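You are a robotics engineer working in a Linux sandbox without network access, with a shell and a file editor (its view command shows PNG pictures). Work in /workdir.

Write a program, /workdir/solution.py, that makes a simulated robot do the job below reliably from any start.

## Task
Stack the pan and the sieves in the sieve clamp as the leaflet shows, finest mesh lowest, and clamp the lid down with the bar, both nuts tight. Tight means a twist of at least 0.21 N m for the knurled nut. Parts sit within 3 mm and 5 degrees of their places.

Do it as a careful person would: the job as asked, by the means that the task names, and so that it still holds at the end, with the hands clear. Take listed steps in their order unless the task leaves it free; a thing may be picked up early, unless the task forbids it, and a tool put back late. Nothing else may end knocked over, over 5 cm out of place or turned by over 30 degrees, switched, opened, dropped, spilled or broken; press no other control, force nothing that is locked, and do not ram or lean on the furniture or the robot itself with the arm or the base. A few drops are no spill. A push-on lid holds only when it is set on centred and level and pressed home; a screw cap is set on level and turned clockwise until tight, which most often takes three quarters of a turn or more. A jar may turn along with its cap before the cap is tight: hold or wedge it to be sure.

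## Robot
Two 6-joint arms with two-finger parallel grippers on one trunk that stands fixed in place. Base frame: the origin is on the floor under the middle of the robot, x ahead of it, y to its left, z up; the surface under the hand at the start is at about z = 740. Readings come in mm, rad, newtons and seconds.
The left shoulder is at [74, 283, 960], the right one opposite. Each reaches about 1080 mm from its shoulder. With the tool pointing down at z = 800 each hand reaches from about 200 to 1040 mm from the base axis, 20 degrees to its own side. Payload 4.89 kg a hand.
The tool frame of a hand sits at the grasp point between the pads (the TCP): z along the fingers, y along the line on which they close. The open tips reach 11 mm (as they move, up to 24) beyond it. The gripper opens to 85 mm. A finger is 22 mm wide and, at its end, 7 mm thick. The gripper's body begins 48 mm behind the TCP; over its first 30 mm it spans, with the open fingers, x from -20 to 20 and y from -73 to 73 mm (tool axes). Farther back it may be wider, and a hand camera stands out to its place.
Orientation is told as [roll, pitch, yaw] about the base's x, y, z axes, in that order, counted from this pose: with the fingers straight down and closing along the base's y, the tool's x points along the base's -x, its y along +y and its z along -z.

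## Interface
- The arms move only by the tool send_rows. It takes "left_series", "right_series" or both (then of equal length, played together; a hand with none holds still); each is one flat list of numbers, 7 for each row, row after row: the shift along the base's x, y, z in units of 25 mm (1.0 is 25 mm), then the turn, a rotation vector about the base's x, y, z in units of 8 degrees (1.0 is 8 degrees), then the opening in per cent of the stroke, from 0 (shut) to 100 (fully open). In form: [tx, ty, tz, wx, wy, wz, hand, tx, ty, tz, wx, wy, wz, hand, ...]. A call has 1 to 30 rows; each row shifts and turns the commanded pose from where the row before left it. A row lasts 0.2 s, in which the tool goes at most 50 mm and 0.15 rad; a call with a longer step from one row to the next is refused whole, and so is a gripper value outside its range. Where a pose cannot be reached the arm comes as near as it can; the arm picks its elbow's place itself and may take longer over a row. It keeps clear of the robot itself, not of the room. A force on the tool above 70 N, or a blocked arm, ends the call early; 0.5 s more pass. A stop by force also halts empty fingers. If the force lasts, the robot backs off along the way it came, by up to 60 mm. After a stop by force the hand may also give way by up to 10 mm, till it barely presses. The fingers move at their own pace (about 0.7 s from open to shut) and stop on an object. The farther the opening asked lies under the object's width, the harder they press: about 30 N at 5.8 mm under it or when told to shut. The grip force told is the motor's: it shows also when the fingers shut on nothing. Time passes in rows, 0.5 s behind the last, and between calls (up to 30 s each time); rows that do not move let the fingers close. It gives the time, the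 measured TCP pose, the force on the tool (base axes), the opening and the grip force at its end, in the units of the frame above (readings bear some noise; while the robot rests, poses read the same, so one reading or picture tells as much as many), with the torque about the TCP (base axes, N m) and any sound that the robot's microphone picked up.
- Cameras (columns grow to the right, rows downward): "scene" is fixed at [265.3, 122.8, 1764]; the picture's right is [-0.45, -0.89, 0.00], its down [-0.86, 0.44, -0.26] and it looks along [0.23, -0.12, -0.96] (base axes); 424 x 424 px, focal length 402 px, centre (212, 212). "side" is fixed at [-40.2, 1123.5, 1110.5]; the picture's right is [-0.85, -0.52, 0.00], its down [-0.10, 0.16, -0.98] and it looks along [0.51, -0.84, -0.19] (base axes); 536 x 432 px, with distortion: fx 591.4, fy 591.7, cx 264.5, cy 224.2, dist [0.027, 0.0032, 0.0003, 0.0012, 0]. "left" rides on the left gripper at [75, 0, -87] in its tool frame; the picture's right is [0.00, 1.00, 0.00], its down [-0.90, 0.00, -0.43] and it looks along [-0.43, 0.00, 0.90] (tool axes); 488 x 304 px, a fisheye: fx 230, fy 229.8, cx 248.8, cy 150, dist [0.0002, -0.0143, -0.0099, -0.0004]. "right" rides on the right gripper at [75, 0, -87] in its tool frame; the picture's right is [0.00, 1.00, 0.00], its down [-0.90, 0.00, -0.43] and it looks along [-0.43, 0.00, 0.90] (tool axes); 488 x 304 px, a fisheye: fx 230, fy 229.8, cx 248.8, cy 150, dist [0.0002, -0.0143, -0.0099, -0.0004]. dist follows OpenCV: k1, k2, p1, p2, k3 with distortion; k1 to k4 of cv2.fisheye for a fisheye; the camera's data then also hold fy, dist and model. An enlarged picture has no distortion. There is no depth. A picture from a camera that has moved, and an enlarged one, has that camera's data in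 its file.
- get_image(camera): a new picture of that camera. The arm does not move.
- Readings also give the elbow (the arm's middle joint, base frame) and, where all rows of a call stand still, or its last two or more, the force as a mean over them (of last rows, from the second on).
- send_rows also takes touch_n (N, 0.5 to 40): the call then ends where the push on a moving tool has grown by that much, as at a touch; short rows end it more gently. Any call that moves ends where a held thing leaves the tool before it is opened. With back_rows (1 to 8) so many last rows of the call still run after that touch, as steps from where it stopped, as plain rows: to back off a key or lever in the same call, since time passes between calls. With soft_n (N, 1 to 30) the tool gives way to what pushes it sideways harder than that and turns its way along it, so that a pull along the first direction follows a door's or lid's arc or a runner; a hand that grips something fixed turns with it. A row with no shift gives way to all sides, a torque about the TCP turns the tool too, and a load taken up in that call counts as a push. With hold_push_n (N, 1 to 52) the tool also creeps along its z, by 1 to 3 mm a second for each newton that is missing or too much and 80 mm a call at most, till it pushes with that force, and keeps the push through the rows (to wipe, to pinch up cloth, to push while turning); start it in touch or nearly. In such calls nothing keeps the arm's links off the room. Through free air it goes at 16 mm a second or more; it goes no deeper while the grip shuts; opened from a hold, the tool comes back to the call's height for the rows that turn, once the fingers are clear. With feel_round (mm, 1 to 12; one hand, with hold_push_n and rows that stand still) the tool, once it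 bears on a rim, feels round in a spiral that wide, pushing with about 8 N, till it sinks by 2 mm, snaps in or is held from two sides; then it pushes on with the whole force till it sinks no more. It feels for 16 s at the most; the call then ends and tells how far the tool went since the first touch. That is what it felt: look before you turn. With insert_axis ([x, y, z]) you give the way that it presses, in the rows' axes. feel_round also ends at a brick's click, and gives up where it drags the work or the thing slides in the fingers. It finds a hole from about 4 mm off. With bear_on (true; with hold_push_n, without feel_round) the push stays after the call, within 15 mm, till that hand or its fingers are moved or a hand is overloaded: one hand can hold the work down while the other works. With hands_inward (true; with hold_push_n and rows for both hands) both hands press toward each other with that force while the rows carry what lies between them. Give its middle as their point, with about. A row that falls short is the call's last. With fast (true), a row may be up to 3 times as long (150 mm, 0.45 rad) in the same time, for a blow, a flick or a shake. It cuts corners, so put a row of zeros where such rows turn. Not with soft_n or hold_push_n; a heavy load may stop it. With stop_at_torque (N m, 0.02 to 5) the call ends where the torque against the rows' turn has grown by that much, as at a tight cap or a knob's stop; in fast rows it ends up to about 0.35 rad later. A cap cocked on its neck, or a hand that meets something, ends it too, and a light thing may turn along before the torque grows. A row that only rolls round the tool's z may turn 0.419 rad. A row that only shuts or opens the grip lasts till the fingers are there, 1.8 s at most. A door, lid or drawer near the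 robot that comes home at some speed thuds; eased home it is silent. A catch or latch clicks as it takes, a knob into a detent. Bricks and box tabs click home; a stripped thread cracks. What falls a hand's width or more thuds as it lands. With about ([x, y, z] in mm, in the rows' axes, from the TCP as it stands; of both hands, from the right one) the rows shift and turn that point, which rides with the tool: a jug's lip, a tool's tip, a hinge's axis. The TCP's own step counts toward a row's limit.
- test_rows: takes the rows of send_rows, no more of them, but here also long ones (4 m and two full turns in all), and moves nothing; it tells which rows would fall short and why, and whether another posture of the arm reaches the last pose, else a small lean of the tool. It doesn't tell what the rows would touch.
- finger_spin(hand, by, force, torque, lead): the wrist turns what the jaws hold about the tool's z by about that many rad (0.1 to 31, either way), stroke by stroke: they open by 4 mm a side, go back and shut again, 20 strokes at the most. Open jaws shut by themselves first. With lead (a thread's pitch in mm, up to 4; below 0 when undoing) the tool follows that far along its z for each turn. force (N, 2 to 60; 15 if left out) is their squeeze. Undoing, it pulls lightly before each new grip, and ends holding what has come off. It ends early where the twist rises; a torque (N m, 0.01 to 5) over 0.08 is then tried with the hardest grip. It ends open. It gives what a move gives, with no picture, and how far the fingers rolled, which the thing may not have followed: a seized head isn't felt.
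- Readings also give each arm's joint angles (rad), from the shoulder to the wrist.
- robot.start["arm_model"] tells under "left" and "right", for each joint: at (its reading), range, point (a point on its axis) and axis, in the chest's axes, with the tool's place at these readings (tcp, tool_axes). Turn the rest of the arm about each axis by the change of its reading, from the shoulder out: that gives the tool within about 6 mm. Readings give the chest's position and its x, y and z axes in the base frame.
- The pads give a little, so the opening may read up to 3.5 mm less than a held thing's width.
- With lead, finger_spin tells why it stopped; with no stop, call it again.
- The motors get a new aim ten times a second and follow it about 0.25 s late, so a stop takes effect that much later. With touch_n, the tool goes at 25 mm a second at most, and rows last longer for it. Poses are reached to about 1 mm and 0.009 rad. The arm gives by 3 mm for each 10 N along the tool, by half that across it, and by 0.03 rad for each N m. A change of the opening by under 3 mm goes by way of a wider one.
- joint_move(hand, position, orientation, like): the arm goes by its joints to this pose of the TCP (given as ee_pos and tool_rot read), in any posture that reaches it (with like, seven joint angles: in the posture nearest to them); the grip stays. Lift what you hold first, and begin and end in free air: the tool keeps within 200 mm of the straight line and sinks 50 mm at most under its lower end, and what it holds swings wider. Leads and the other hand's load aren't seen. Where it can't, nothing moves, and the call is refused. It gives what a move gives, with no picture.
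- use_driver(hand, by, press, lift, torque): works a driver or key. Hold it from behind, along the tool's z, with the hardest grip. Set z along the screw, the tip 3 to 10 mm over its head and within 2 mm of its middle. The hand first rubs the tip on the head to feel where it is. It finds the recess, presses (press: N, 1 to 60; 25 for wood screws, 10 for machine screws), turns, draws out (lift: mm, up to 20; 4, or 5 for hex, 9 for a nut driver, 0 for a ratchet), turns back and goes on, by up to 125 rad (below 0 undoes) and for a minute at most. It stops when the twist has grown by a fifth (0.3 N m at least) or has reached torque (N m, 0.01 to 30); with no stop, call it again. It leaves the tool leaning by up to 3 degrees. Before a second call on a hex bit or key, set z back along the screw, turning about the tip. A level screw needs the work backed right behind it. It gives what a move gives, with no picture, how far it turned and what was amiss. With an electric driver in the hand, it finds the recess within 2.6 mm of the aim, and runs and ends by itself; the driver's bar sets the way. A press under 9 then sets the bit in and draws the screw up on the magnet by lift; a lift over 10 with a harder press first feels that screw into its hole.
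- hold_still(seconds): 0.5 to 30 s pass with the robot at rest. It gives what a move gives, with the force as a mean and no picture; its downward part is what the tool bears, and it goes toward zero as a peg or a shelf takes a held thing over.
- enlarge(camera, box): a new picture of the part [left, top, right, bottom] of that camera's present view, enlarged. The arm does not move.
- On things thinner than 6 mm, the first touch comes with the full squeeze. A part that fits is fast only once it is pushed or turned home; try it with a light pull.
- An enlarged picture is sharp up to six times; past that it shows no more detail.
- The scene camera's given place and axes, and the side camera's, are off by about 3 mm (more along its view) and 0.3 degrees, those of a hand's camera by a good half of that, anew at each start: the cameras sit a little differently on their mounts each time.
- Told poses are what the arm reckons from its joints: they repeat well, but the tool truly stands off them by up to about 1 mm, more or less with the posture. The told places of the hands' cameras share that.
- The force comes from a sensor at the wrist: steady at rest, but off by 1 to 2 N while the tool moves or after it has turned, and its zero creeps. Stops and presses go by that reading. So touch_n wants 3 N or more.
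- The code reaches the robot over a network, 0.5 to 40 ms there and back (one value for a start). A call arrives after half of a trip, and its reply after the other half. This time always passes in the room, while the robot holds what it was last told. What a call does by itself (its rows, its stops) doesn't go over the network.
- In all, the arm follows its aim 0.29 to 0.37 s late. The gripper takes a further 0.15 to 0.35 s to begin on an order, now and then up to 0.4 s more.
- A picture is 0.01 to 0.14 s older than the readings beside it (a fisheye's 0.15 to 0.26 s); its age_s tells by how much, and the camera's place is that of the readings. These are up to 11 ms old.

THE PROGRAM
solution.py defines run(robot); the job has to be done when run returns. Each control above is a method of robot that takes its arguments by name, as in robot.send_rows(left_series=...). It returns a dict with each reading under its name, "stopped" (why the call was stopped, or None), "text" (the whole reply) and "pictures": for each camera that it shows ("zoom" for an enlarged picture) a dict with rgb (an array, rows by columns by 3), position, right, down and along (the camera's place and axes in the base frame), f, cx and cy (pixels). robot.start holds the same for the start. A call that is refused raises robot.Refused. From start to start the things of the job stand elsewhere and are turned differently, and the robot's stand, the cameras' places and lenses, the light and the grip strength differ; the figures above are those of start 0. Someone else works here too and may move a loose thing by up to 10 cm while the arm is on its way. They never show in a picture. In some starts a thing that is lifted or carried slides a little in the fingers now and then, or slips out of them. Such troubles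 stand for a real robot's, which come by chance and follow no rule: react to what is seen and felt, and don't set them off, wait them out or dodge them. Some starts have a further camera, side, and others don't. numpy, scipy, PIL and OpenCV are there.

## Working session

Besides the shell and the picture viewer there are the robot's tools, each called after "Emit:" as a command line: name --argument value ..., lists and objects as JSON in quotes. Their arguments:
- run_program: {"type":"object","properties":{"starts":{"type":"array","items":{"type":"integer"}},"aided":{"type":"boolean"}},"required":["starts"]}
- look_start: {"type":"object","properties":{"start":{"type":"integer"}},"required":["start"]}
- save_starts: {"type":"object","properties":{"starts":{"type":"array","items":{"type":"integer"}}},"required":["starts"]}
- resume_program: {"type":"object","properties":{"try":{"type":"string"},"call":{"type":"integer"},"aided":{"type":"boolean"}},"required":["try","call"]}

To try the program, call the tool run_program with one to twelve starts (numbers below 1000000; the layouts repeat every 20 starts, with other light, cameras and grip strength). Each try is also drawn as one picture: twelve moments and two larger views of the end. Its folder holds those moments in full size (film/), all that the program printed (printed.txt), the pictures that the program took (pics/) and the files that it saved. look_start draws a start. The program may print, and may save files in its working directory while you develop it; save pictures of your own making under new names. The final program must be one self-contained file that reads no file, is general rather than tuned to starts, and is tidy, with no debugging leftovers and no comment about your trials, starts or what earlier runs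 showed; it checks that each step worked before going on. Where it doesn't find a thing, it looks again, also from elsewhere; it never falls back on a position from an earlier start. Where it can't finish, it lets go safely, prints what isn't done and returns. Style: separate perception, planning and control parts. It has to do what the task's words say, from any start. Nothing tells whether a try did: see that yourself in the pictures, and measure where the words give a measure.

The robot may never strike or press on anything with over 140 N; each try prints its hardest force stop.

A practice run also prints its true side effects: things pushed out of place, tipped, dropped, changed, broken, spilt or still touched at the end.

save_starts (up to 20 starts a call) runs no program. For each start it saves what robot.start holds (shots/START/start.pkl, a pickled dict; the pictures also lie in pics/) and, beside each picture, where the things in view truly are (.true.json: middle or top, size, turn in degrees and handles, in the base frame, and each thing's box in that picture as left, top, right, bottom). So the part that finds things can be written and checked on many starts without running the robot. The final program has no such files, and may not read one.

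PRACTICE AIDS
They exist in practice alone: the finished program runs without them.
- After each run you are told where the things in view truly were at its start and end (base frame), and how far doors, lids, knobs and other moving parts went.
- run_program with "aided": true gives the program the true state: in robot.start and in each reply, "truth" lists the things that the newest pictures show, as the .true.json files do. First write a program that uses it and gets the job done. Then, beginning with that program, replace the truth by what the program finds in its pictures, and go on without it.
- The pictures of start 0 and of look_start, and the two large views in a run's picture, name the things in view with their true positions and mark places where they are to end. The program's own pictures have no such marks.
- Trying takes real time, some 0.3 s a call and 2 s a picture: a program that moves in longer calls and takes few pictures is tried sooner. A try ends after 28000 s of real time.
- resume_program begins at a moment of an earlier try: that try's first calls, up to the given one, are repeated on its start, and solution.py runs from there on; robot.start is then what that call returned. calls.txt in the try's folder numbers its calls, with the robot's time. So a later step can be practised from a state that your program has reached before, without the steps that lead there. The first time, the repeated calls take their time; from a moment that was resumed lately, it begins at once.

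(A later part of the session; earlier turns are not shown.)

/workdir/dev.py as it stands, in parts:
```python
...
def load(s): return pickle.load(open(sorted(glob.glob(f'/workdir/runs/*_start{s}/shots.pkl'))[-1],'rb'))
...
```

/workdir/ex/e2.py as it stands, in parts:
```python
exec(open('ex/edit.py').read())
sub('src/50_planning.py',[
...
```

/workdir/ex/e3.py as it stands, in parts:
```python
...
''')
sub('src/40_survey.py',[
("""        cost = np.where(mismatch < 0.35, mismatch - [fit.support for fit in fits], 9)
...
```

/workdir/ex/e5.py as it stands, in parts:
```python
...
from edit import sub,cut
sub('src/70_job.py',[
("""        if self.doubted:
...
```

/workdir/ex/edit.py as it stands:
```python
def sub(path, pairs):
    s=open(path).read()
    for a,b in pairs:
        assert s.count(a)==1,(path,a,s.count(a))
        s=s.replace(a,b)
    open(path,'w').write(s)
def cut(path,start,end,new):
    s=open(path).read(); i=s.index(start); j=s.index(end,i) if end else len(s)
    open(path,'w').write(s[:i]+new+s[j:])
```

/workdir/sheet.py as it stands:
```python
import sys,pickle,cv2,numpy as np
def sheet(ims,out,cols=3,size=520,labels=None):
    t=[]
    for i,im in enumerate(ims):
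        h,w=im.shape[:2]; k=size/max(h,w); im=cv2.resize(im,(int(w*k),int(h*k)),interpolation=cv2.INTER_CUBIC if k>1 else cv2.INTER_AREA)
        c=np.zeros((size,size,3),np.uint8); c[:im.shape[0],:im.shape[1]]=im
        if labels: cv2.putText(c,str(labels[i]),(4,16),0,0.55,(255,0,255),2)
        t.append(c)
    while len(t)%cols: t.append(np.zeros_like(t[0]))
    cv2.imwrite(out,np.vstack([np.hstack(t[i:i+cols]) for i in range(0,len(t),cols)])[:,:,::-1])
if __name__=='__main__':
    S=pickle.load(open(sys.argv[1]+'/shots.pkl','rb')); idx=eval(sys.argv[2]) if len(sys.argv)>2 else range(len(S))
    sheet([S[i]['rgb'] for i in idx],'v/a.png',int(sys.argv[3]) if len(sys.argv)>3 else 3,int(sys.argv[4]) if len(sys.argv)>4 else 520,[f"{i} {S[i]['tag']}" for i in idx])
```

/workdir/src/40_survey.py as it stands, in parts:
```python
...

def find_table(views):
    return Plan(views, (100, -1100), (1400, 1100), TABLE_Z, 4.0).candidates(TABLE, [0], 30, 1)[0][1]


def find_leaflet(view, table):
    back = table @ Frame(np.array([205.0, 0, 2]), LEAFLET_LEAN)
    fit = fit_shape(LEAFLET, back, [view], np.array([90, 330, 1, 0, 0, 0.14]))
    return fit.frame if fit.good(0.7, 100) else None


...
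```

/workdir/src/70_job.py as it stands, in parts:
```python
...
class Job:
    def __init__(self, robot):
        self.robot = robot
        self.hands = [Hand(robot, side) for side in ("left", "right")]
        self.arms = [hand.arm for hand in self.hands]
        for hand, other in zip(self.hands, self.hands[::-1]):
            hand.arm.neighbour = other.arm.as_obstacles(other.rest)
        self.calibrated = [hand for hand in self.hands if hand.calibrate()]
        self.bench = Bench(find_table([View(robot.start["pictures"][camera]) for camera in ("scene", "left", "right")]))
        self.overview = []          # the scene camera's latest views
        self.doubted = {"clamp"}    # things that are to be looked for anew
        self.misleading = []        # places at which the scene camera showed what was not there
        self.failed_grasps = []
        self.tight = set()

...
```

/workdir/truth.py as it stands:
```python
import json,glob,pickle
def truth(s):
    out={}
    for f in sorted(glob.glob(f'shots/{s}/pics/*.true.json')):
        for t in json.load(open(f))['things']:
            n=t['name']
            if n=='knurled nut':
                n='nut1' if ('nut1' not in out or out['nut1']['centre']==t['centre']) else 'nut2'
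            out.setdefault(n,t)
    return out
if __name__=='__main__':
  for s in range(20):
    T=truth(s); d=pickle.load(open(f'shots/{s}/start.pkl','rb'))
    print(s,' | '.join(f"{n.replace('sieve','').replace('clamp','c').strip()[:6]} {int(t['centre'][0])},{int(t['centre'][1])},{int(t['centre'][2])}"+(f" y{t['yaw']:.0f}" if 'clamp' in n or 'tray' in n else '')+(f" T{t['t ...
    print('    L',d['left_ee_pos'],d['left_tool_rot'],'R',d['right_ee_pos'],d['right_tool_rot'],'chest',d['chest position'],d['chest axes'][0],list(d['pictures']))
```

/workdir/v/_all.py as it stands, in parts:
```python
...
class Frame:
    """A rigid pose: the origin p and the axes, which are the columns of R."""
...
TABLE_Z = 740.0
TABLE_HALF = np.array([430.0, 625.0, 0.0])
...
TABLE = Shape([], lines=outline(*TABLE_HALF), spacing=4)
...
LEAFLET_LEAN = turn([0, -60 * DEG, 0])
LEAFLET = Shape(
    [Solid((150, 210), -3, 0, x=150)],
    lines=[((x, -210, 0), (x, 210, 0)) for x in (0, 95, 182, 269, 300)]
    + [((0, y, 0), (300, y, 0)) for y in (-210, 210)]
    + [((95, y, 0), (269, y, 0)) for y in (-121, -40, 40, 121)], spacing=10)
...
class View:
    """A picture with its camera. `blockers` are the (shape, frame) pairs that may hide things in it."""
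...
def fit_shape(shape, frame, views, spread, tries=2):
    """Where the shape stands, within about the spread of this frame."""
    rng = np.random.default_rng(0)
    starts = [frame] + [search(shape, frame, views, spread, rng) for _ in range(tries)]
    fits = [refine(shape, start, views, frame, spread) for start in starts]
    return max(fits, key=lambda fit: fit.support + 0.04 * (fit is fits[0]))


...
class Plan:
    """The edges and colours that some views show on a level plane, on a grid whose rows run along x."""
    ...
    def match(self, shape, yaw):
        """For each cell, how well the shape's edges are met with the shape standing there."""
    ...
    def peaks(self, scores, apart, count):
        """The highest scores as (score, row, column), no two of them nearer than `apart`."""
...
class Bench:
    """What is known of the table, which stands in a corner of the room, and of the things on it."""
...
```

View /workdir/v/a.png

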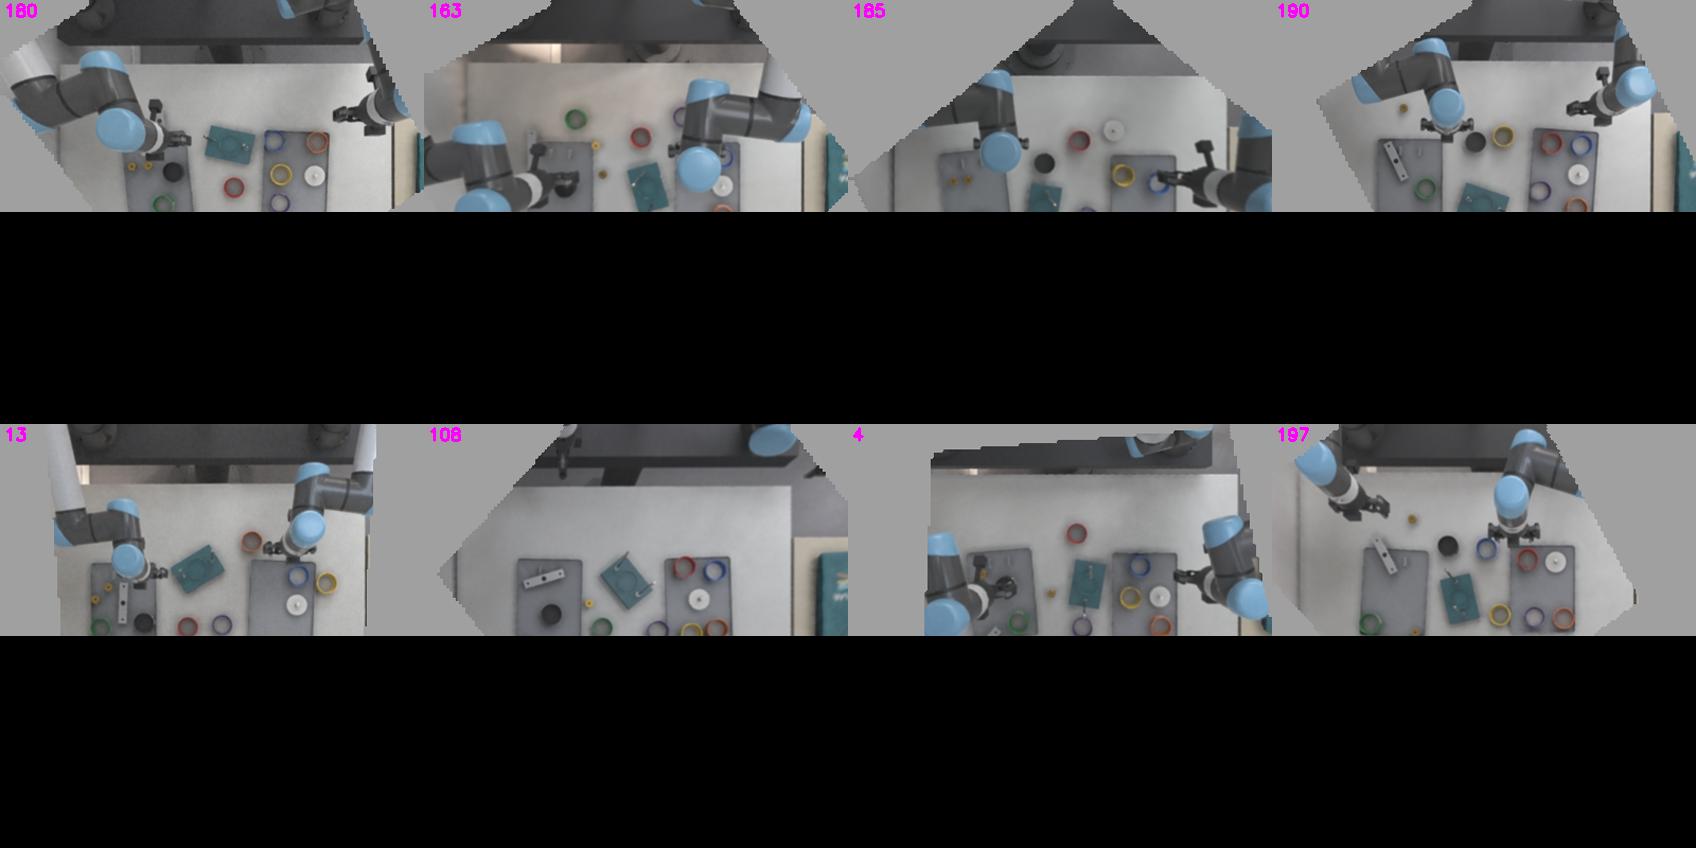

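```bash
cd /workdir && cat > ex/t4.py <<'E'
exec(open('dev.py').read())
from multiprocessing import Pool
cv2.setNumThreads(1)
T={0:(668,48),1:(720,-100),2:(720,-100),3:(668,-4),4:(620,48),5:(720,-4),6:(668,48),7:(668,-52),8:(668,-50),9:(668,48),10:(668,0),11:(620,0),12:(620,-100),13:(668,-52),14:(668,-52),15:(668,-150),16:(668,-150),17:(620,-52),18:(668,-52),19:(668,-52)}
def ft(views):
    near=Plan(views[:1],(100,-500),(420,500),TABLE_Z,4.0)
    light=near.colours.mean(2)
    rises=((light[3:]-light[:-3]>0.12)&(light[3:]>-0.6)).mean(1)
    idx=np.flatnonzero(rises>0.45*rises.max())
    front=near.points[idx[-1],0,0]
    plan=Plan(views,(100,-1100),(1400,1100),TABLE_Z,4.0)
    sc=np.where(np.abs(plan.points[...,0]-TABLE_HALF[0]-front)<13,plan.match(TABLE,0),0)
    (b,i,j),(b2,_,_)=plan.peaks(sc,30,2)
    return plan.points[i,j],rises[idx[-1]-3:idx[-1]+1].max()/rises.max(),rises[idx[-1]+4:].max()/rises.max(),b,b2
def one(s):
    out=[]
    S=load(100+s)
    sets=[[S[4]],[S[4],S[1],S[3]]]+[[pickle.load(open(f'shots/{k}/start.pkl','rb'))['pictures'][c] for c in ('scene','left','right')] for k in (s,160+(s or 20),180+(s or 20))]
    for pics in sets:
        p,f,f2,b,b2=ft([View(p) for p in pics])
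        out.append(f"{p[0]-T[s][0]:4.0f},{p[1]-T[s][1]:4.0f} {f:.2f}/{f2:.2f} {b:.2f}/{b2:.2f}")
    return f'{s:2d} '+' | '.join(out)
print('\n'.join(Pool(2).map(one,range(20))))
E
time python3 ex/t4.py
```

```text
 0    0,   0 1.00/0.08 0.30/0.24 |    0,   4 1.00/0.08 0.38/0.23 |   -4,   0 1.00/0.01 0.37/0.26 |    4,   0 1.00/0.14 0.35/0.25 |   -4,   0 1.00/0.12 0.32/0.21
 1    0,   0 1.00/0.00 0.40/0.30 |    0,   0 1.00/0.00 0.44/0.31 |    0,  -8 1.00/0.00 0.43/0.30 |    0,   0 1.00/0.05 0.35/0.28 |   -4,   0 1.00/0.01 0.44/0.33
 2    0,  -4 1.00/0.00 0.57/0.43 |    0,  -4 1.00/0.00 0.47/0.31 |    0,   0 1.00/0.04 0.32/0.25 |   48,   0 0.46/0.03 0.22/0.12 |    8,   0 1.00/0.16 0.42/0.25
 3   -4,   0 1.00/0.09 0.40/0.33 |   -4,   4 1.00/0.09 0.38/0.28 |   -8,   0 1.00/0.05 0.38/0.25 |    0,   0 1.00/0.12 0.35/0.24 |    4,   0 1.00/0.01 0.39/0.29
 4    4,   4 1.00/0.04 0.36/0.28 |    0,   4 1.00/0.04 0.38/0.27 |    0,  -4 1.00/0.04 0.43/0.28 |   -4,   0 1.00/0.07 0.32/0.18 |  -12,   0 1.00/0.17 0.31/0.21
 5   -4,  -4 1.00/0.09 0.28/0.25 |   -4,   0 1.00/0.09 0.33/0.20 |    0,   0 1.00/0.01 0.40/0.27 |    4,   0 1.00/0.00 0.40/0.28 |   -4,   4 1.00/0.00 0.39/0.24
 6    0,   0 1.00/0.08 0.22/0.20 |    0,   0 1.00/0.08 0.33/0.20 |    0,   4 1.00/0.06 0.30/0.19 |    8,   0 1.00/0.03 0.36/0.21 |   -8,   0 1.00/0.13 0.28/0.19
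 7   -8,  -8 1.00/0.06 0.53/0.33 |   -8,  -4 1.00/0.06 0.47/0.29 |   -4,   0 1.00/0.06 0.35/0.27 |    0,   0 1.00/0.05 0.38/0.27 |   -8,   0 1.00/0.05 0.40/0.32
 8    0,   6 1.00/0.00 0.54/0.40 |    0,   6 1.00/0.00 0.44/0.30 |    0,   2 1.00/0.00 0.39/0.29 |   -8,  -2 1.00/0.00 0.41/0.28 |    4,   2 1.00/0.01 0.41/0.29
 9    0,  -8 1.00/0.08 0.38/0.29 |    0,   0 1.00/0.08 0.41/0.27 |   -4,   0 1.00/0.01 0.41/0.27 |   -4,   0 1.00/0.03 0.40/0.25 |   -8,   4 1.00/0.04 0.40/0.29
10    0,   0 1.00/0.08 0.43/0.33 |    0,   0 1.00/0.08 0.42/0.28 |    0,  -4 1.00/0.00 0.39/0.28 |    0,  -4 1.00/0.01 0.42/0.25 |   -8,   0 1.00/0.20 0.31/0.22
11    0,  -4 1.00/0.11 0.34/0.24 |    0,  -4 1.00/0.11 0.37/0.21 |    0,   0 1.00/0.08 0.38/0.29 |    0,   0 1.00/0.07 0.41/0.29 |    4,  -4 1.00/0.07 0.36/0.28
12   -8,   4 1.00/0.10 0.42/0.32 |   -8,   0 1.00/0.10 0.39/0.23 |   -4,   0 1.00/0.04 0.40/0.27 |    4,  -4 1.00/0.18 0.36/0.25 |    0,  -4 1.00/0.05 0.40/0.31
13   -4,   0 1.00/0.07 0.34/0.26 |   -4,   0 1.00/0.07 0.41/0.28 |  -12,   0 1.00/0.21 0.28/0.21 |    0,   0 1.00/0.16 0.35/0.25 |   -8,   0 1.00/0.04 0.33/0.24
14   -4,  -4 1.00/0.08 0.37/0.28 |   -4,  -4 1.00/0.08 0.36/0.24 |    0,   0 1.00/0.00 0.40/0.28 |    4,   0 1.00/0.01 0.36/0.27 |   -8,   0 1.00/0.00 0.45/0.31
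15    8, -10 1.00/0.05 0.38/0.27 |    8,  -6 1.00/0.05 0.33/0.21 |   -4,   2 1.00/0.03 0.38/0.27 |    0,  -2 1.00/0.04 0.37/0.24 |    0,  -2 1.00/0.02 0.43/0.33
16    0,  -2 1.00/0.10 0.40/0.38 |    0,  -2 1.00/0.10 0.38/0.27 |    0,  10 1.00/0.09 0.35/0.27 |    8,  -2 1.00/0.01 0.35/0.27 |   -4,   6 1.00/0.02 0.38/0.28
17   -8, -16 1.00/0.14 0.28/0.24 |   -8,   0 1.00/0.14 0.31/0.25 |    4,  -4 1.00/0.04 0.37/0.23 |    0,   0 1.00/0.04 0.34/0.24 |   -8,   0 1.00/0.23 0.28/0.16
18    4,  -4 1.00/0.04 0.47/0.35 |    4,   0 1.00/0.04 0.40/0.28 |    4,   0 1.00/0.03 0.33/0.19 |    0,   0 1.00/0.04 0.32/0.23 |   -8,  -4 1.00/0.25 0.37/0.24
19    4,   0 1.00/0.09 0.29/0.23 |    4,   0 1.00/0.09 0.37/0.23 |    8,   0 1.00/0.04 0.33/0.21 |    0,   4 1.00/0.00 0.32/0.24 |    4,   0 1.00/0.00 0.35/0.27
real	0m8.211s
user	0m13.423s
sys	0m1.214s
```

```bash
cd /workdir && python3 - <<'E'
exec(open('ex/edit.py').read())
cut('ex/t4.py',"def ft(views):","def one(s)",'''def ft(views):
    near=Plan(views[:1],(100,-500),(420,500),TABLE_Z,4.0)
    light=near.colours.mean(2)
    rises=((light[3:]-light[:-3]>0.12)&(light[3:]>-0.5)&(light[3:]!=0)).mean(1)
    i=rises.argmax()
    front=near.points[i+1,0,0]
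    r=rises.copy(); r[max(i-4,0):i+5]=0
    plan=Plan(views,(100,-1100),(1400,1100),TABLE_Z,4.0)
    sc=np.where(np.abs(plan.points[...,0]-TABLE_HALF[0]-front)<9,plan.match(TABLE,0),0)
    (b,i,j),(b2,_,_)=plan.peaks(sc,30,2)
    return plan.points[i,j],rises.max(),r.max(),b,b2
''')
E
time python3 ex/t4.py
```

```text
 0    0,   0 0.90/0.14 0.30/0.24 |    0,   4 0.90/0.14 0.38/0.23 |   -8,   0 0.94/0.23 0.33/0.22 |    4,   0 0.83/0.48 0.35/0.25 |   -4,   0 0.76/0.28 0.32/0.21
 1    0,   0 0.89/0.18 0.40/0.30 |    0,   0 0.89/0.18 0.44/0.31 |    0,  -8 0.96/0.33 0.43/0.30 |    0,   0 0.92/0.41 0.35/0.28 |   -4,   0 0.96/0.36 0.44/0.33
 2    0,  -4 0.97/0.00 0.57/0.43 |    0,  -4 0.97/0.00 0.47/0.31 |    0,   0 0.86/0.04 0.32/0.25 |   -4,   0 0.39/0.22 0.37/0.22 |    8,   0 0.74/0.11 0.42/0.25
 3   -4,   0 0.78/0.14 0.40/0.33 |   -4,   4 0.78/0.14 0.38/0.28 |   -8,   0 0.84/0.44 0.38/0.25 |    0,   0 0.89/0.68 0.35/0.24 |    4,   0 0.98/0.35 0.39/0.29
 4    4,   4 0.76/0.03 0.36/0.28 |    0,   4 0.76/0.03 0.38/0.27 |    0,  -4 0.80/0.42 0.43/0.28 |   -4,   0 0.52/0.04 0.32/0.18 |  -12,   0 0.70/0.38 0.31/0.21
 5   -4,  -4 0.40/0.04 0.28/0.25 |   -4,   0 0.40/0.04 0.33/0.20 |    0,   0 0.78/0.28 0.40/0.27 |    4,   0 0.96/0.06 0.40/0.28 |   -4,   4 0.69/0.28 0.39/0.24
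 6    0,   0 0.52/0.04 0.22/0.20 |    0,   0 0.52/0.04 0.33/0.20 |    0,   4 0.58/0.03 0.30/0.19 |    8,   0 0.69/0.26 0.36/0.21 |   -8,   0 0.51/0.07 0.28/0.19
 7   -8,  -8 0.91/0.05 0.53/0.33 |   -8,  -4 0.91/0.05 0.47/0.29 |   -4,   0 0.74/0.05 0.35/0.27 |    0,   0 1.00/0.06 0.38/0.27 |   -8,   0 0.98/0.32 0.40/0.32
 8    0,   6 0.96/0.48 0.54/0.40 |    0,   6 0.96/0.48 0.44/0.30 |    0,   2 1.00/0.27 0.39/0.28 |   -8,  -2 1.00/0.09 0.41/0.28 |    4,   2 0.97/0.32 0.41/0.29
 9    0,  -8 0.80/0.17 0.38/0.29 |    0,   0 0.80/0.17 0.41/0.27 |   -4,   0 0.91/0.22 0.41/0.27 |   -4,   0 0.94/0.20 0.40/0.25 |   -8,   4 1.00/0.34 0.40/0.29
10    0,   0 0.86/0.20 0.43/0.33 |    0,   0 0.86/0.20 0.42/0.28 |    0,  -4 1.00/0.40 0.39/0.28 |    0,  -4 0.94/0.32 0.42/0.25 |   -8,   0 0.62/0.42 0.31/0.22
11    0,  -4 0.63/0.26 0.34/0.24 |    0,  -4 0.63/0.26 0.37/0.21 |    0,   0 0.90/0.33 0.38/0.29 |    0,   0 0.86/0.35 0.41/0.29 |    4,  -4 0.90/0.32 0.36/0.28
12   -8,   4 0.72/0.14 0.42/0.32 |   -8,   0 0.72/0.14 0.39/0.23 |   -4,   0 0.92/0.34 0.40/0.27 |    4,  -4 0.74/0.18 0.36/0.25 |    0,  -4 0.99/0.29 0.40/0.31
13   -4,   0 0.86/0.08 0.34/0.26 |   -4,   0 0.86/0.08 0.41/0.28 |  -12,   0 0.74/0.46 0.28/0.21 |    0,   0 0.74/0.17 0.35/0.25 |   -8,   0 0.83/0.02 0.33/0.24
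14   -4,  -4 0.76/0.12 0.37/0.28 |   -4,  -4 0.76/0.12 0.36/0.24 |    0,   0 1.00/0.28 0.40/0.28 |    4,   0 0.97/0.21 0.36/0.27 |   -8,   0 0.92/0.46 0.45/0.31
15    8, -10 0.82/0.36 0.38/0.27 |    8,  -6 0.82/0.36 0.33/0.21 |   -4,   2 0.85/0.20 0.38/0.27 |    0,  -2 0.77/0.13 0.37/0.24 |    0,  -2 0.96/0.36 0.43/0.33
16    0,  -2 0.61/0.06 0.40/0.38 |    0,  -2 0.61/0.06 0.38/0.27 |    0,  10 0.72/0.06 0.35/0.27 |    8,  -2 0.70/0.02 0.35/0.27 |   -4,   6 0.88/0.04 0.38/0.28
17   -8, -16 0.64/0.24 0.28/0.24 |   -8,   0 0.64/0.24 0.31/0.25 |    4,  -4 0.77/0.03 0.37/0.23 |    0,   0 0.84/0.33 0.34/0.24 |   -8,   0 0.50/0.42 0.28/0.16
18    4,  -4 0.89/0.17 0.47/0.35 |    4,   0 0.89/0.17 0.40/0.28 |    4,   0 0.69/0.16 0.33/0.19 |    0,   0 0.69/0.03 0.32/0.23 |   -8,  -4 0.76/0.16 0.37/0.24
19    4,   0 0.79/0.06 0.29/0.23 |    4,   0 0.79/0.06 0.37/0.23 |    8,   0 0.74/0.03 0.33/0.21 |    0,   4 0.90/0.06 0.32/0.24 |    4,   0 0.95/0.29 0.35/0.27
real	0m8.267s
user	0m13.580s
sys	0m1.193s
```

```bash
cd /workdir && python3 - <<'E'
exec(open('ex/edit.py').read())
cut('src/40_survey.py',"def find_table(views):","def find_leaflet",'''def find_table(scene, others):
    """The table's front edge is the last long step from dark to bright; its outline then gives its middle."""
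    strip = Plan([scene], (100, -500), (420, 500), TABLE_Z, 4.0)
    light = strip.colours.mean(2)
    steps = ((light[3:] - light[:-3] > 0.12) & (light[3:] > -0.5) & (light[3:] != 0)).mean(1)
    front = strip.points[np.flatnonzero(steps >= 0.7 * steps.max())[-1], 0, 0]
    plan = Plan([scene, *others], (100, -1100), (1400, 1100), TABLE_Z, 4.0)
    at_front = np.abs(plan.points[..., 0] - TABLE_HALF[0] - front) < 9
    _, i, j = plan.peaks(np.where(at_front, plan.match(TABLE, 0), -1), 0, 1)[0]
    return Frame(plan.points[i, j])


''')
sub('src/70_job.py',[('''        self.bench = Bench(find_table([View(robot.start["pictures"][camera]) for camera in ("scene", "left", "right")]))
''','''        scene, *others = (View(robot.start["pictures"][camera]) for camera in ("scene", "left", "right"))
        self.bench = Bench(find_table(scene, others))
''')])
E
grep -n "find_table" ex/*.py | head; cat > ex/t5.py <<'E'
exec(open('dev.py').read())
from multiprocessing import Pool
cv2.setNumThreads(1)
T={0:(668,48),1:(720,-100),2:(720,-100),3:(668,-4),4:(620,48),5:(720,-4),6:(668,48),7:(668,-52),8:(668,-50),9:(668,48),10:(668,0),11:(620,0),12:(620,-100),13:(668,-52),14:(668,-52),15:(668,-150),16:(668,-150),17:(620,-52),18:(668,-52),19:(668,-52)}
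def one(s):
    out=[]
    S=load(100+s)
    sets=[[S[4],S[1],S[3]]]+[[pickle.load(open(f'shots/{k}/start.pkl','rb'))['pictures'][c] for c in ('scene','left','right')] for k in (s,160+(s or 20),180+(s or 20))]
    for pics in sets:
        V=[View(p) for p in pics]
        t=find_table(V[0],V[1:])
        back = t @ Frame(np.array([205.0, 0, 2]), LEAFLET_LEAN)
        fit = fit_shape(LEAFLET, back, [V[0]], np.array([90, 330, 1, 0, 0, 0.14]))
        d=fit.frame.p-t.p
        out.append(f"{t.p[0]-T[s][0]:4.0f},{t.p[1]-T[s][1]:3.0f} L{d[0]:4.0f},{d[1]:4.0f} {fit.support:.2f} {fit.count:3d}")
    return f'{s:2d} '+' | '.join(out)
print('\n'.join(Pool(2).map(one,range(20))))
E
time python3 ex/t5.py
```

```text
ex/d1.py:6:    tb=find_table([View(S[i]) for i in (4,1,3)]); B=Bench(tb); B.leaflet=find_leaflet(View(S[4]),tb)
ex/p1.py:17:    tb=find_table([View(S[i]) for i in (4,1,3)]); B=Bench(tb); B.leaflet=find_leaflet(View(S[4]),tb)
ex/p2.py:7:    tb=find_table([View(S[i]) for i in (4,1,3)]); B=Bench(tb); B.leaflet=find_leaflet(View(S[4]),tb)
ex/p3.py:7:    tb=find_table([View(S[i]) for i in (4,1,3)]); B=Bench(tb); out=[]
ex/s2.py:5:    tb=find_table([View(S[i]) for i in (4,1,3)]); lf=find_leaflet(View(S[4]),tb)
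 0    0,  4 L 208,  45 0.92 273 |   -4,  0 L 210,  38 0.88 288 |    4,  0 L 203,  46 0.95 280 |   -4,  0 L 209,  42 0.96 289
 1    0,  0 L 206,  23 0.92 327 |    0, -8 L 213,  27 0.93 338 |    0,  0 L 208,  23 0.92 338 |   -4,  0 L 210,  21 0.94 338
 2    0, -4 L 218, -21 0.95 338 |    0,  0 L 220, -15 0.95 338 |   -4,  0 L 219, -20 0.89 314 |    8,  0 L 216, -18 0.89 326
 3   -4,  4 L 217,   3 0.93 338 |   -8,  0 L 216,   8 0.98 338 |    0,  0 L 215,  -0 0.94 338 |    4,  0 L 213,   5 0.91 338
 4    0,  4 L 216, -11 0.96 338 |    0, -4 L 211,  -3 0.95 338 |   -4,  0 L 207,  -6 0.88 338 |  -12,  0 L 215, -11 0.90 338
 5   -4,  0 L 214,  57 0.90 338 |    0,  0 L 212,  63 0.99 338 |    4,  0 L 215,  58 0.93 338 |   -4,  4 L 210,  60 0.96 338
 6    0,  0 L 213,  -4 0.97 300 |    0,  4 L 213,  -4 0.94 319 |    8,  0 L 214,  -4 0.98 338 |   -8,  0 L 215,  -8 0.92 289
 7   -8, -4 L 212, -11 0.97 338 |   -4,  0 L 214, -23 0.95 338 |    0,  0 L 208, -12 0.97 338 |   -8,  0 L 217, -13 0.93 338
 8    0,  6 L 196, -23 0.94 338 |    0,  2 L 192, -25 0.91 338 |   -8, -2 L 196, -26 0.93 338 |    4,  2 L 199, -22 0.96 337
 9    0,  0 L 211, -10 0.93 338 |   -4,  0 L 217,  -4 0.96 338 |   -4,  0 L 212,  -3 0.89 338 |   -8,  4 L 212,  -3 0.96 338
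10    0,  0 L 215, -15 0.97 333 |    0, -4 L 208, -16 0.95 332 |    0, -4 L 214, -19 0.97 320 |   -8,  0 L 214, -17 0.96 338
11    0, -4 L 211,  43 0.94 333 |    0,  0 L 211,  37 0.94 320 |    0,  0 L 218,  33 0.87 321 |    4, -4 L 216,  41 0.94 338
12   -8,  0 L 212,  -2 0.95 338 |   -4,  0 L 214,  -8 0.96 338 |    4, -4 L 214,  -0 0.88 259 |    0, -4 L 213,   5 0.96 338
13   -4,  0 L 216,  45 0.92 308 |  -12,  0 L 216,  41 0.91 338 |    0,  0 L 216,  38 0.80 338 |   -8,  0 L 216,  42 0.92 336
14   -4, -4 L 213,  85 0.95 316 |    0,  0 L 215,  86 0.92 302 |    4,  0 L 215,  81 0.92 320 |   -8,  0 L 217,  79 0.95 338
15    8, -6 L 217,  38 0.93 316 |   -4,  2 L 217,  47 0.94 293 |    0, -2 L 221,  45 0.94 309 |    0, -2 L 217,  46 0.91 338
16    0, -2 L 217,   8 0.92 338 |    0, 10 L 211,   4 0.86 338 |    8, -2 L 213,   9 0.95 338 |   -4,  6 L 212,   8 0.96 338
17   -8,  0 L 214, -12 0.98 333 |    4, -4 L 211,  -2 0.94 337 |    0,  0 L 210,  -5 0.95 295 |   -8,  0 L 211, -14 0.86 338
18    4,  0 L 209,  -4 0.93 329 |    4,  0 L 212,  -0 0.96 335 |    0,  0 L 217,  -6 0.92 338 |   -8, -4 L 215,   7 0.86 326
19    4,  0 L 215, -30 0.94 308 |    8,  0 L 219, -36 0.95 284 |    0,  4 L 212, -25 0.95 304 |    4,  0 L 211, -24 0.92 315
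real	0m20.525s
user	0m33.896s
sys	0m2.663s
```

```bash
cd /workdir && grep -l "left the fingers" runs/*/printed.txt | while read f; do echo "$f: $(grep -c . $f) $(grep 'left the fingers' $f | tr '\n' ';' | cut -c1-150) ... $(grep -E '^(Done|Not done)' $f | cut -c1-80)"; done; cat ex/hooks.py; cat ex/sum.py
```

```text
runs/016_start121/printed.txt: 402 bar: the bar left the fingers;bar: the bar left the fingers; ... Not done: the bar is not in the clamp; the first nut is not in the clamp; the se
runs/018_start140/printed.txt: 525 first nut: the first nut left the fingers; ... Done.
runs/018_start146/printed.txt: 415 first nut: the first nut left the fingers; ... Not done: the first nut is not in the clamp; the second nut is not in the clamp;
runs/019_start104/printed.txt: 168 TOPPLE FAILED the second nut left the fingers; ... Not done: the pan is not in the clamp; the purple sieve is not in the clamp; the
runs/022_start148/printed.txt: 558 yellow sieve: the yellow sieve left the fingers;lid: the lid left the fingers;first nut: the first nut left the fingers;first nut: the first nut left  ... Not done: the first nut is not in the clamp; the second nut is not in the clamp;
runs/022_start149/printed.txt: 328 orange sieve: the orange sieve left the fingers; ... Not done: the red sieve is not in the clamp; the lid is not in the clamp; the ba
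runs/022_start154/printed.txt: 628 yellow sieve: the yellow sieve left the fingers;lid: the lid left the fingers;second nut: the second nut left the fingers; ... Done.
runs/022_start155/printed.txt: 495 red sieve: the red sieve left the fingers;lid: the lid left the fingers;first nut: the first nut left the fingers; ... Done.
runs/022_start156/printed.txt: 451 green sieve: the green sieve left the fingers;bar: the bar left the fingers; ... Not done: the bar is not in the clamp; the first nut is not in the clamp; the se
runs/022_start157/printed.txt: 708 purple sieve: the purple sieve left the fingers;lid: the lid left the fingers;first nut: the first nut left the fingers; ... Done.


# ---------------- dev hooks ----------------
import pickle as _pk, time as _tm, traceback as _tb, sys as _sys
np.set_printoptions(precision=1, suppress=True, linewidth=220)
_LOG=[]; _PICS=[]; _ST={}
_fit0=fit_shape; _init0=View.__init__
def _name(shape): return next((k for k,v in globals().items() if v is shape),'CLAMP+')
def _init(self,picture,camera=None,blockers=()):
    _init0(self,picture,camera,blockers); self.idx=len(_PICS)
    _PICS.append({k:picture[k] for k in picture if k in('rgb','position','right','down','along','f','fy','cx','cy','model','dist')})
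View.__init__=_init
def _pl(f): return (f.p.copy(),f.R.copy())
def fit_shape(shape,frame,views,spread,tries=2):
    t=_tm.time(); r=_fit0(shape,frame,views,spread,tries); who=_sys._getframe(1).f_code.co_name
    if who not in('find_things','<listcomp>','fit_part','fit_from'):
        who+='<'+_sys._getframe(2).f_code.co_name
        _LOG.append(dict(who=who,shape=_name(shape),stacked=list(_ST['job'].bench.stacked) if hasattr(_ST.get('job'),'bench') else [],frame=_pl(frame),spread=spread.copy(),fit=_pl(r.frame),support=r.support,count=r.count,
            views=[(v.idx,_pl(v.camera),[(_name(s),[dict(vars(x)) for x in s.solids],_pl(f)) for s,f in v.blockers]) for v in views]))
        print(f'  fit#{len(_LOG)-1} {who} {_name(shape)} p{r.frame.p} d{r.frame.p-frame.p} tilt {r.frame.tilt/DEG:.1f} yaw {r.frame.yaw/DEG:.1f} sup {r.support:.2f}/{r.count} {_tm.time()-t:.1f}s')
    return r
_fp0=fit_part
def fit_part(kind,frame,view,ground):
    t=_tm.time(); r=_fp0(kind,frame,view,ground); views=[view]
    _LOG.append(dict(who='inspect',shape=_name(kind.shape),stacked=[],frame=_pl(frame),spread=None,things={n:_pl(f) for n,f in ground.__self__.frames.items()},fit=_pl(r.frame),support=r.support,count=r.count,
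            views=[(v.idx,_pl(v.camera),[(_name(s),[dict(vars(x)) for x in s.solids],_pl(f)) for s,f in v.blockers]) for v in views]))
    print(f'  fit#{len(_LOG)-1} inspect {_name(kind.shape)} p{r.frame.p} d{r.frame.p-frame.p} tilt {r.frame.tilt/DEG:.1f} yaw {r.frame.yaw/DEG:.1f} sup {r.support:.2f}/{r.count} {_tm.time()-t:.1f}s')
    return r
def _wrap(cls,n,after=None):
    f=getattr(cls,n)
    def g(self,*a,**k):
        if after is None: print(f'{n}',*[getattr(x,'side',x) for x in a if isinstance(x,(str,Hand))],'real %.0f'%(_tm.time()-_ST['t0']))
        if cls is Job: _ST['job']=self
        r=f(self,*a,**k)
        if after: after(self,a,k,r)
        return r
    setattr(cls,n,g)
def _st(h):
    R=h.reading; return f"{h.side[0]} {h.pose.p} yaw {h.pose.yaw/DEG:.0f} tilt {h.pose.tilt/DEG:.1f} F{R[h.side+'_wrist_force']} w {h.width} t {R['time_s']} {(R['stopped'] or '')[:70]} {R.get('heard','')}"
for _n in ('survey','search_table','search_likely','pick','set_aside','insert','install','tighten','back_off','drag'):
    if hasattr(Job,_n): _wrap(Job,_n)
_wrap(Job,'take_in',lambda s,a,k,r:print('  known',{n[:7]:f.p[:2].round().tolist() for n,f in s.bench.frames.items()},'missing',s.missing()))
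_wrap(Job,'measure_hold',lambda s,a,k,r:print('  hold',a[0].hold.p,'tilt %.1f yaw %.1f'%(a[0].hold.tilt/DEG,a[0].hold.yaw/DEG)))
_wrap(Job,'find_nut',lambda s,a,k,r:print('  gap %.1f'%r[1]))
_wrap(Job,'sight_seat',lambda s,a,k,r:print('  offset',r))
_wrap(Hand,'go',lambda s,a,k,r:print('    go',len(a),_st(s),'err',np.round(s.pose.p-a[-1].p,1)))
_wrap(Hand,'feel',lambda s,a,k,r:print('    feel',_st(s)))
_wrap(Hand,'press',lambda s,a,k,r:print('    press',k,_st(s),''))
_wrap(Hand,'set_opening',lambda s,a,k,r:print('    open',a[0],_st(s)))
_wrap(Hand,'twist',lambda s,a,k,r:print('    twist',a[1],r,_ST.get('tw')))
_send0=Hand.send
def _send(self,steps,**o):
    r=_send0(self,steps,**o)
    if 'stop_at_torque' in o: _ST['tw']=(round(o['stop_at_torque'],2),self.torque,round((self.arm.azimuth(self.pose.p)+0.6-self.arm.unwound_yaw(self.pose))/DEG),r,self.reading[self.side+'_grasp_force'])
    if 'heard' in self.reading['text'] or 'sound' in self.reading['text']: print('SOUND',[l for l in self.reading['text'].split('\n') if 'heard' in l or 'sound' in l])
    return r
Hand.send=_send
_wrap(Hand,'spin',lambda s,a,k,r:print('    spin',a,r,_st(s)))
_work0=Job.work
_pic0=Hand.picture
def _picture(self,box):
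    reply=self.robot.enlarge(camera=self.side,box=[int(side) for side in box]); _ST['truth']=reply.get('truth'); return reply['pictures']['zoom']
Hand.picture=_picture
def _nuts():
    T=_ST.get('truth') or []
    if isinstance(T,dict): T=T.get('things',T)
    try: return [(t['centre'],t['yaw'],t['tilt']) for t in T if 'nut' in t['name'] or t['name']=='sieve clamp']
    except Exception: return str(T)[:300]
_wrap(Job,'find_nut',lambda s,a,k,r:print('TRUE',_nuts()) if _ST.get('truth') else None)
def _probe(job):
    _work0(job)
    if not PROBE: return
    hand=next(h for h in job.hands if not h.is_at(h.rest))
    for name,sgn in ((NUTS[0],-1),(NUTS[1],-1),(NUTS[0],1)):
        hold=grasp_holds(NUT_KIND,0.0)[0]; pl=best_placing(job.bench,hand.arm,name,hold)
        if not pl: continue
        pose=pl[1]; job.bring(hand,pose.raised(APPROACH-8)); nut,_=job.find_nut(hand,name); n0=_nuts()
        grasp=nut@(job.bench.seat(name).inverse()@pose); hand.go(grasp.raised(20),grasp); tq=[hand.reading[hand.side+'_torque'][2]]; hand.set_opening(0)
        tq.append(hand.reading[hand.side+'_torque'][2])
        for k in range(6):
            hand.send([np.array([0,0,0,0,0,sgn*0.015*(1+k)])]); tq.append(hand.reading[hand.side+'_torque'][2])
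        g=hand.reading[hand.side+'_grasp_force']
        hand.set_opening(42); hand.go(hand.pose.raised(APPROACH)); job.find_nut(hand,name)
        print('PROBE',name,sgn,g,tq,n0,'->',_nuts())
def _topple(job,name,target):
    global best_grasp
    kind=KINDS[name]; bench=job.bench; bg0=best_grasp
    def rev(bench,arm,name,avoid=()):
        frame=bench.frames[name]; planner=Planner(arm,closing_balls(kind),bench.obstacles(but=[name])); lean=(45 if frame.tilt<1 else 135)*DEG; o=[]
        for hold in grasp_holds(kind,lean)+grasp_holds(kind,-lean):
            pose=frame@hold.inverse()
            if pose.tilt<53*DEG and (room:=min(planner.clearance(approach_to(pose),pose),planner.clearance(pose,pose.shifted(UP*45))))>1: o.append((room-abs(arm.unwound_yaw(pose)-arm.azimuth(pose.p)),hold))
        return max(o,key=lambda x:x[0],default=None)
    job.ensure_known(name); job.set_aside(job.pick(name))
    for t in (90,180)[:1+(target>90)]:
        best_grasp=rev
        try: hand=job.pick(name)
        finally: best_grasp=bg0
        k=copy.copy(kind); KINDS[name]=k; k.__class__=type('K',(Kind,),{'rests':property(lambda s:[r for r in kind.rests if abs(r[0]-t*DEG)<.01])})
        try: job.set_aside(hand)
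        finally: KINDS[name]=kind
    del bench.frames[name]; job.doubted.add(name); print('TOPPLED',name,target)
def _righting(job):
    for name,target in PLAN:
        try: _topple(job,name,target)
        except Setback as e: print('TOPPLE FAILED',e); job.back_off(); continue
        def step(name):
            job.ensure_known(name); job.set_aside(job.fetch(name))
        job.persist(step,name); print('RIGHTED',name)
_travel0=Hand.travel
def _travel(self,goal,obstacles):
    if self.load in _ST.get('drops',{}) and _sys._getframe(2).f_code.co_name=='insert':
        share=_ST['drops'].pop(self.load); corners=Planner(self.arm,self.body(),obstacles).route(self.pose,goal)
        if corners:
            P=[Frame(p,R) for a,b in zip([self.pose]+corners,corners) for p,R in zip(*self.arm.sweep(a,b,40,0.13))]; n=max(1,int(share*len(P)))
            steps=[a.step_to(b) for a,b in zip([self.pose]+P,P)]; self.send(steps[:n]); name=self.load; print('DROP',name,round(share,2),self.held.p); _ST['just']=1
            self.opening=min(self.width+8,85); self.load=None; self.send(steps[n:n+3]+[np.zeros(6)]); self.opening=0; self.load=name; self.send([np.zeros(6)])
    return _travel0(self,goal,obstacles)
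Hand.travel=_travel
def _work(job):
    rng=np.random.default_rng(int(job.robot.start['pictures']['scene']['rgb'].sum()))
    if MODE=='right':
        global PLAN
        PLAN=[(NUTS[0],180),(SIEVES[rng.integers(7)],180),(NUTS[1],90)]; return _righting(job)
    if MODE in('nuts','sieves'):
        def step(name):
            try: job.stack_up_to(name)
            except Setback as e:
                if not _ST.pop('just',0): raise
                job.back_off()
        for name in PARTS:
            for k in range({'bar':2,NUTS[0]:4,NUTS[1]:4}.get(name,0) if MODE=='nuts' else int(name in PARTS[:8])):
                if name in job.bench.stacked: break
                _ST['drops']={name:rng.uniform(0.1,1)}; job.persist(step,name)
            _ST['drops']={}; job.persist(job.stack_up_to,name)
    if MODE=='drop': _ST['drops']={PARTS[i]:rng.uniform(0.05,1) for i in [rng.integers(7),rng.integers(7,9),rng.integers(9,11)]}
    _probe(job)
#MODE#
Job.work=_work
_run0=run
def run(robot):
    _ST['t0']=_tm.time()
    try: _run0(robot)
    except Exception: print(_tb.format_exc())
    finally:
        _pk.dump((_LOG,_PICS),open('log.pkl','wb')); print('END real %.0f cpu %.0f'%(_tm.time()-_ST['t0'],_tm.process_time())); print(' '*2400+'.')
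import sys,glob,re,collections
for d in sorted(glob.glob(f'/workdir/runs/{sys.argv[1]}*')):
    T=open(d+'/printed.txt').read().split('\n'); print('=====',d.split('/')[-1])
    low=collections.defaultdict(list); out=[]
    for l in T:
        m=re.match(r'\s+fit#(\d+) (\S+) (\S+) .* sup ([\d.]+)/(\d+)',l)
        if m: low[m[2].replace('<g','').replace('refit<','')+':'+m[3]].append((float(m[4]),int(m[1]))); continue
        if re.match(r'(install|pick|insert|tighten|back_off|-----)|\s+(go|open|feel|hold|known|offset|press \{\})|^\.?$',l): continue
        out.append(l[:95].strip() if not l.startswith('    spin') else ' '.join(l.split()[:5]))
    o=[]
    for l in out:
        l=re.sub(r' real \d+$','',l)
        l=l.replace('np.float64','').replace('is not where it was looked for','NOTTHERE').replace('first nut','n1').replace('second nut','n2')
        if l.startswith(('PROBE','TRUE','gap','spin ((35')): continue
        l=re.sub(r'(\d\.\d\d)\d+',r'\1',l)
        o.append(l)
    print(' | '.join(o)[:int(sys.argv[2]) if len(sys.argv)>2 else 1500])
    print('  low:',' '.join(f"{k} {min(v)[0]}#{min(v)[1]}" for k,v in low.items() if min(v)[0]<0.85))
```

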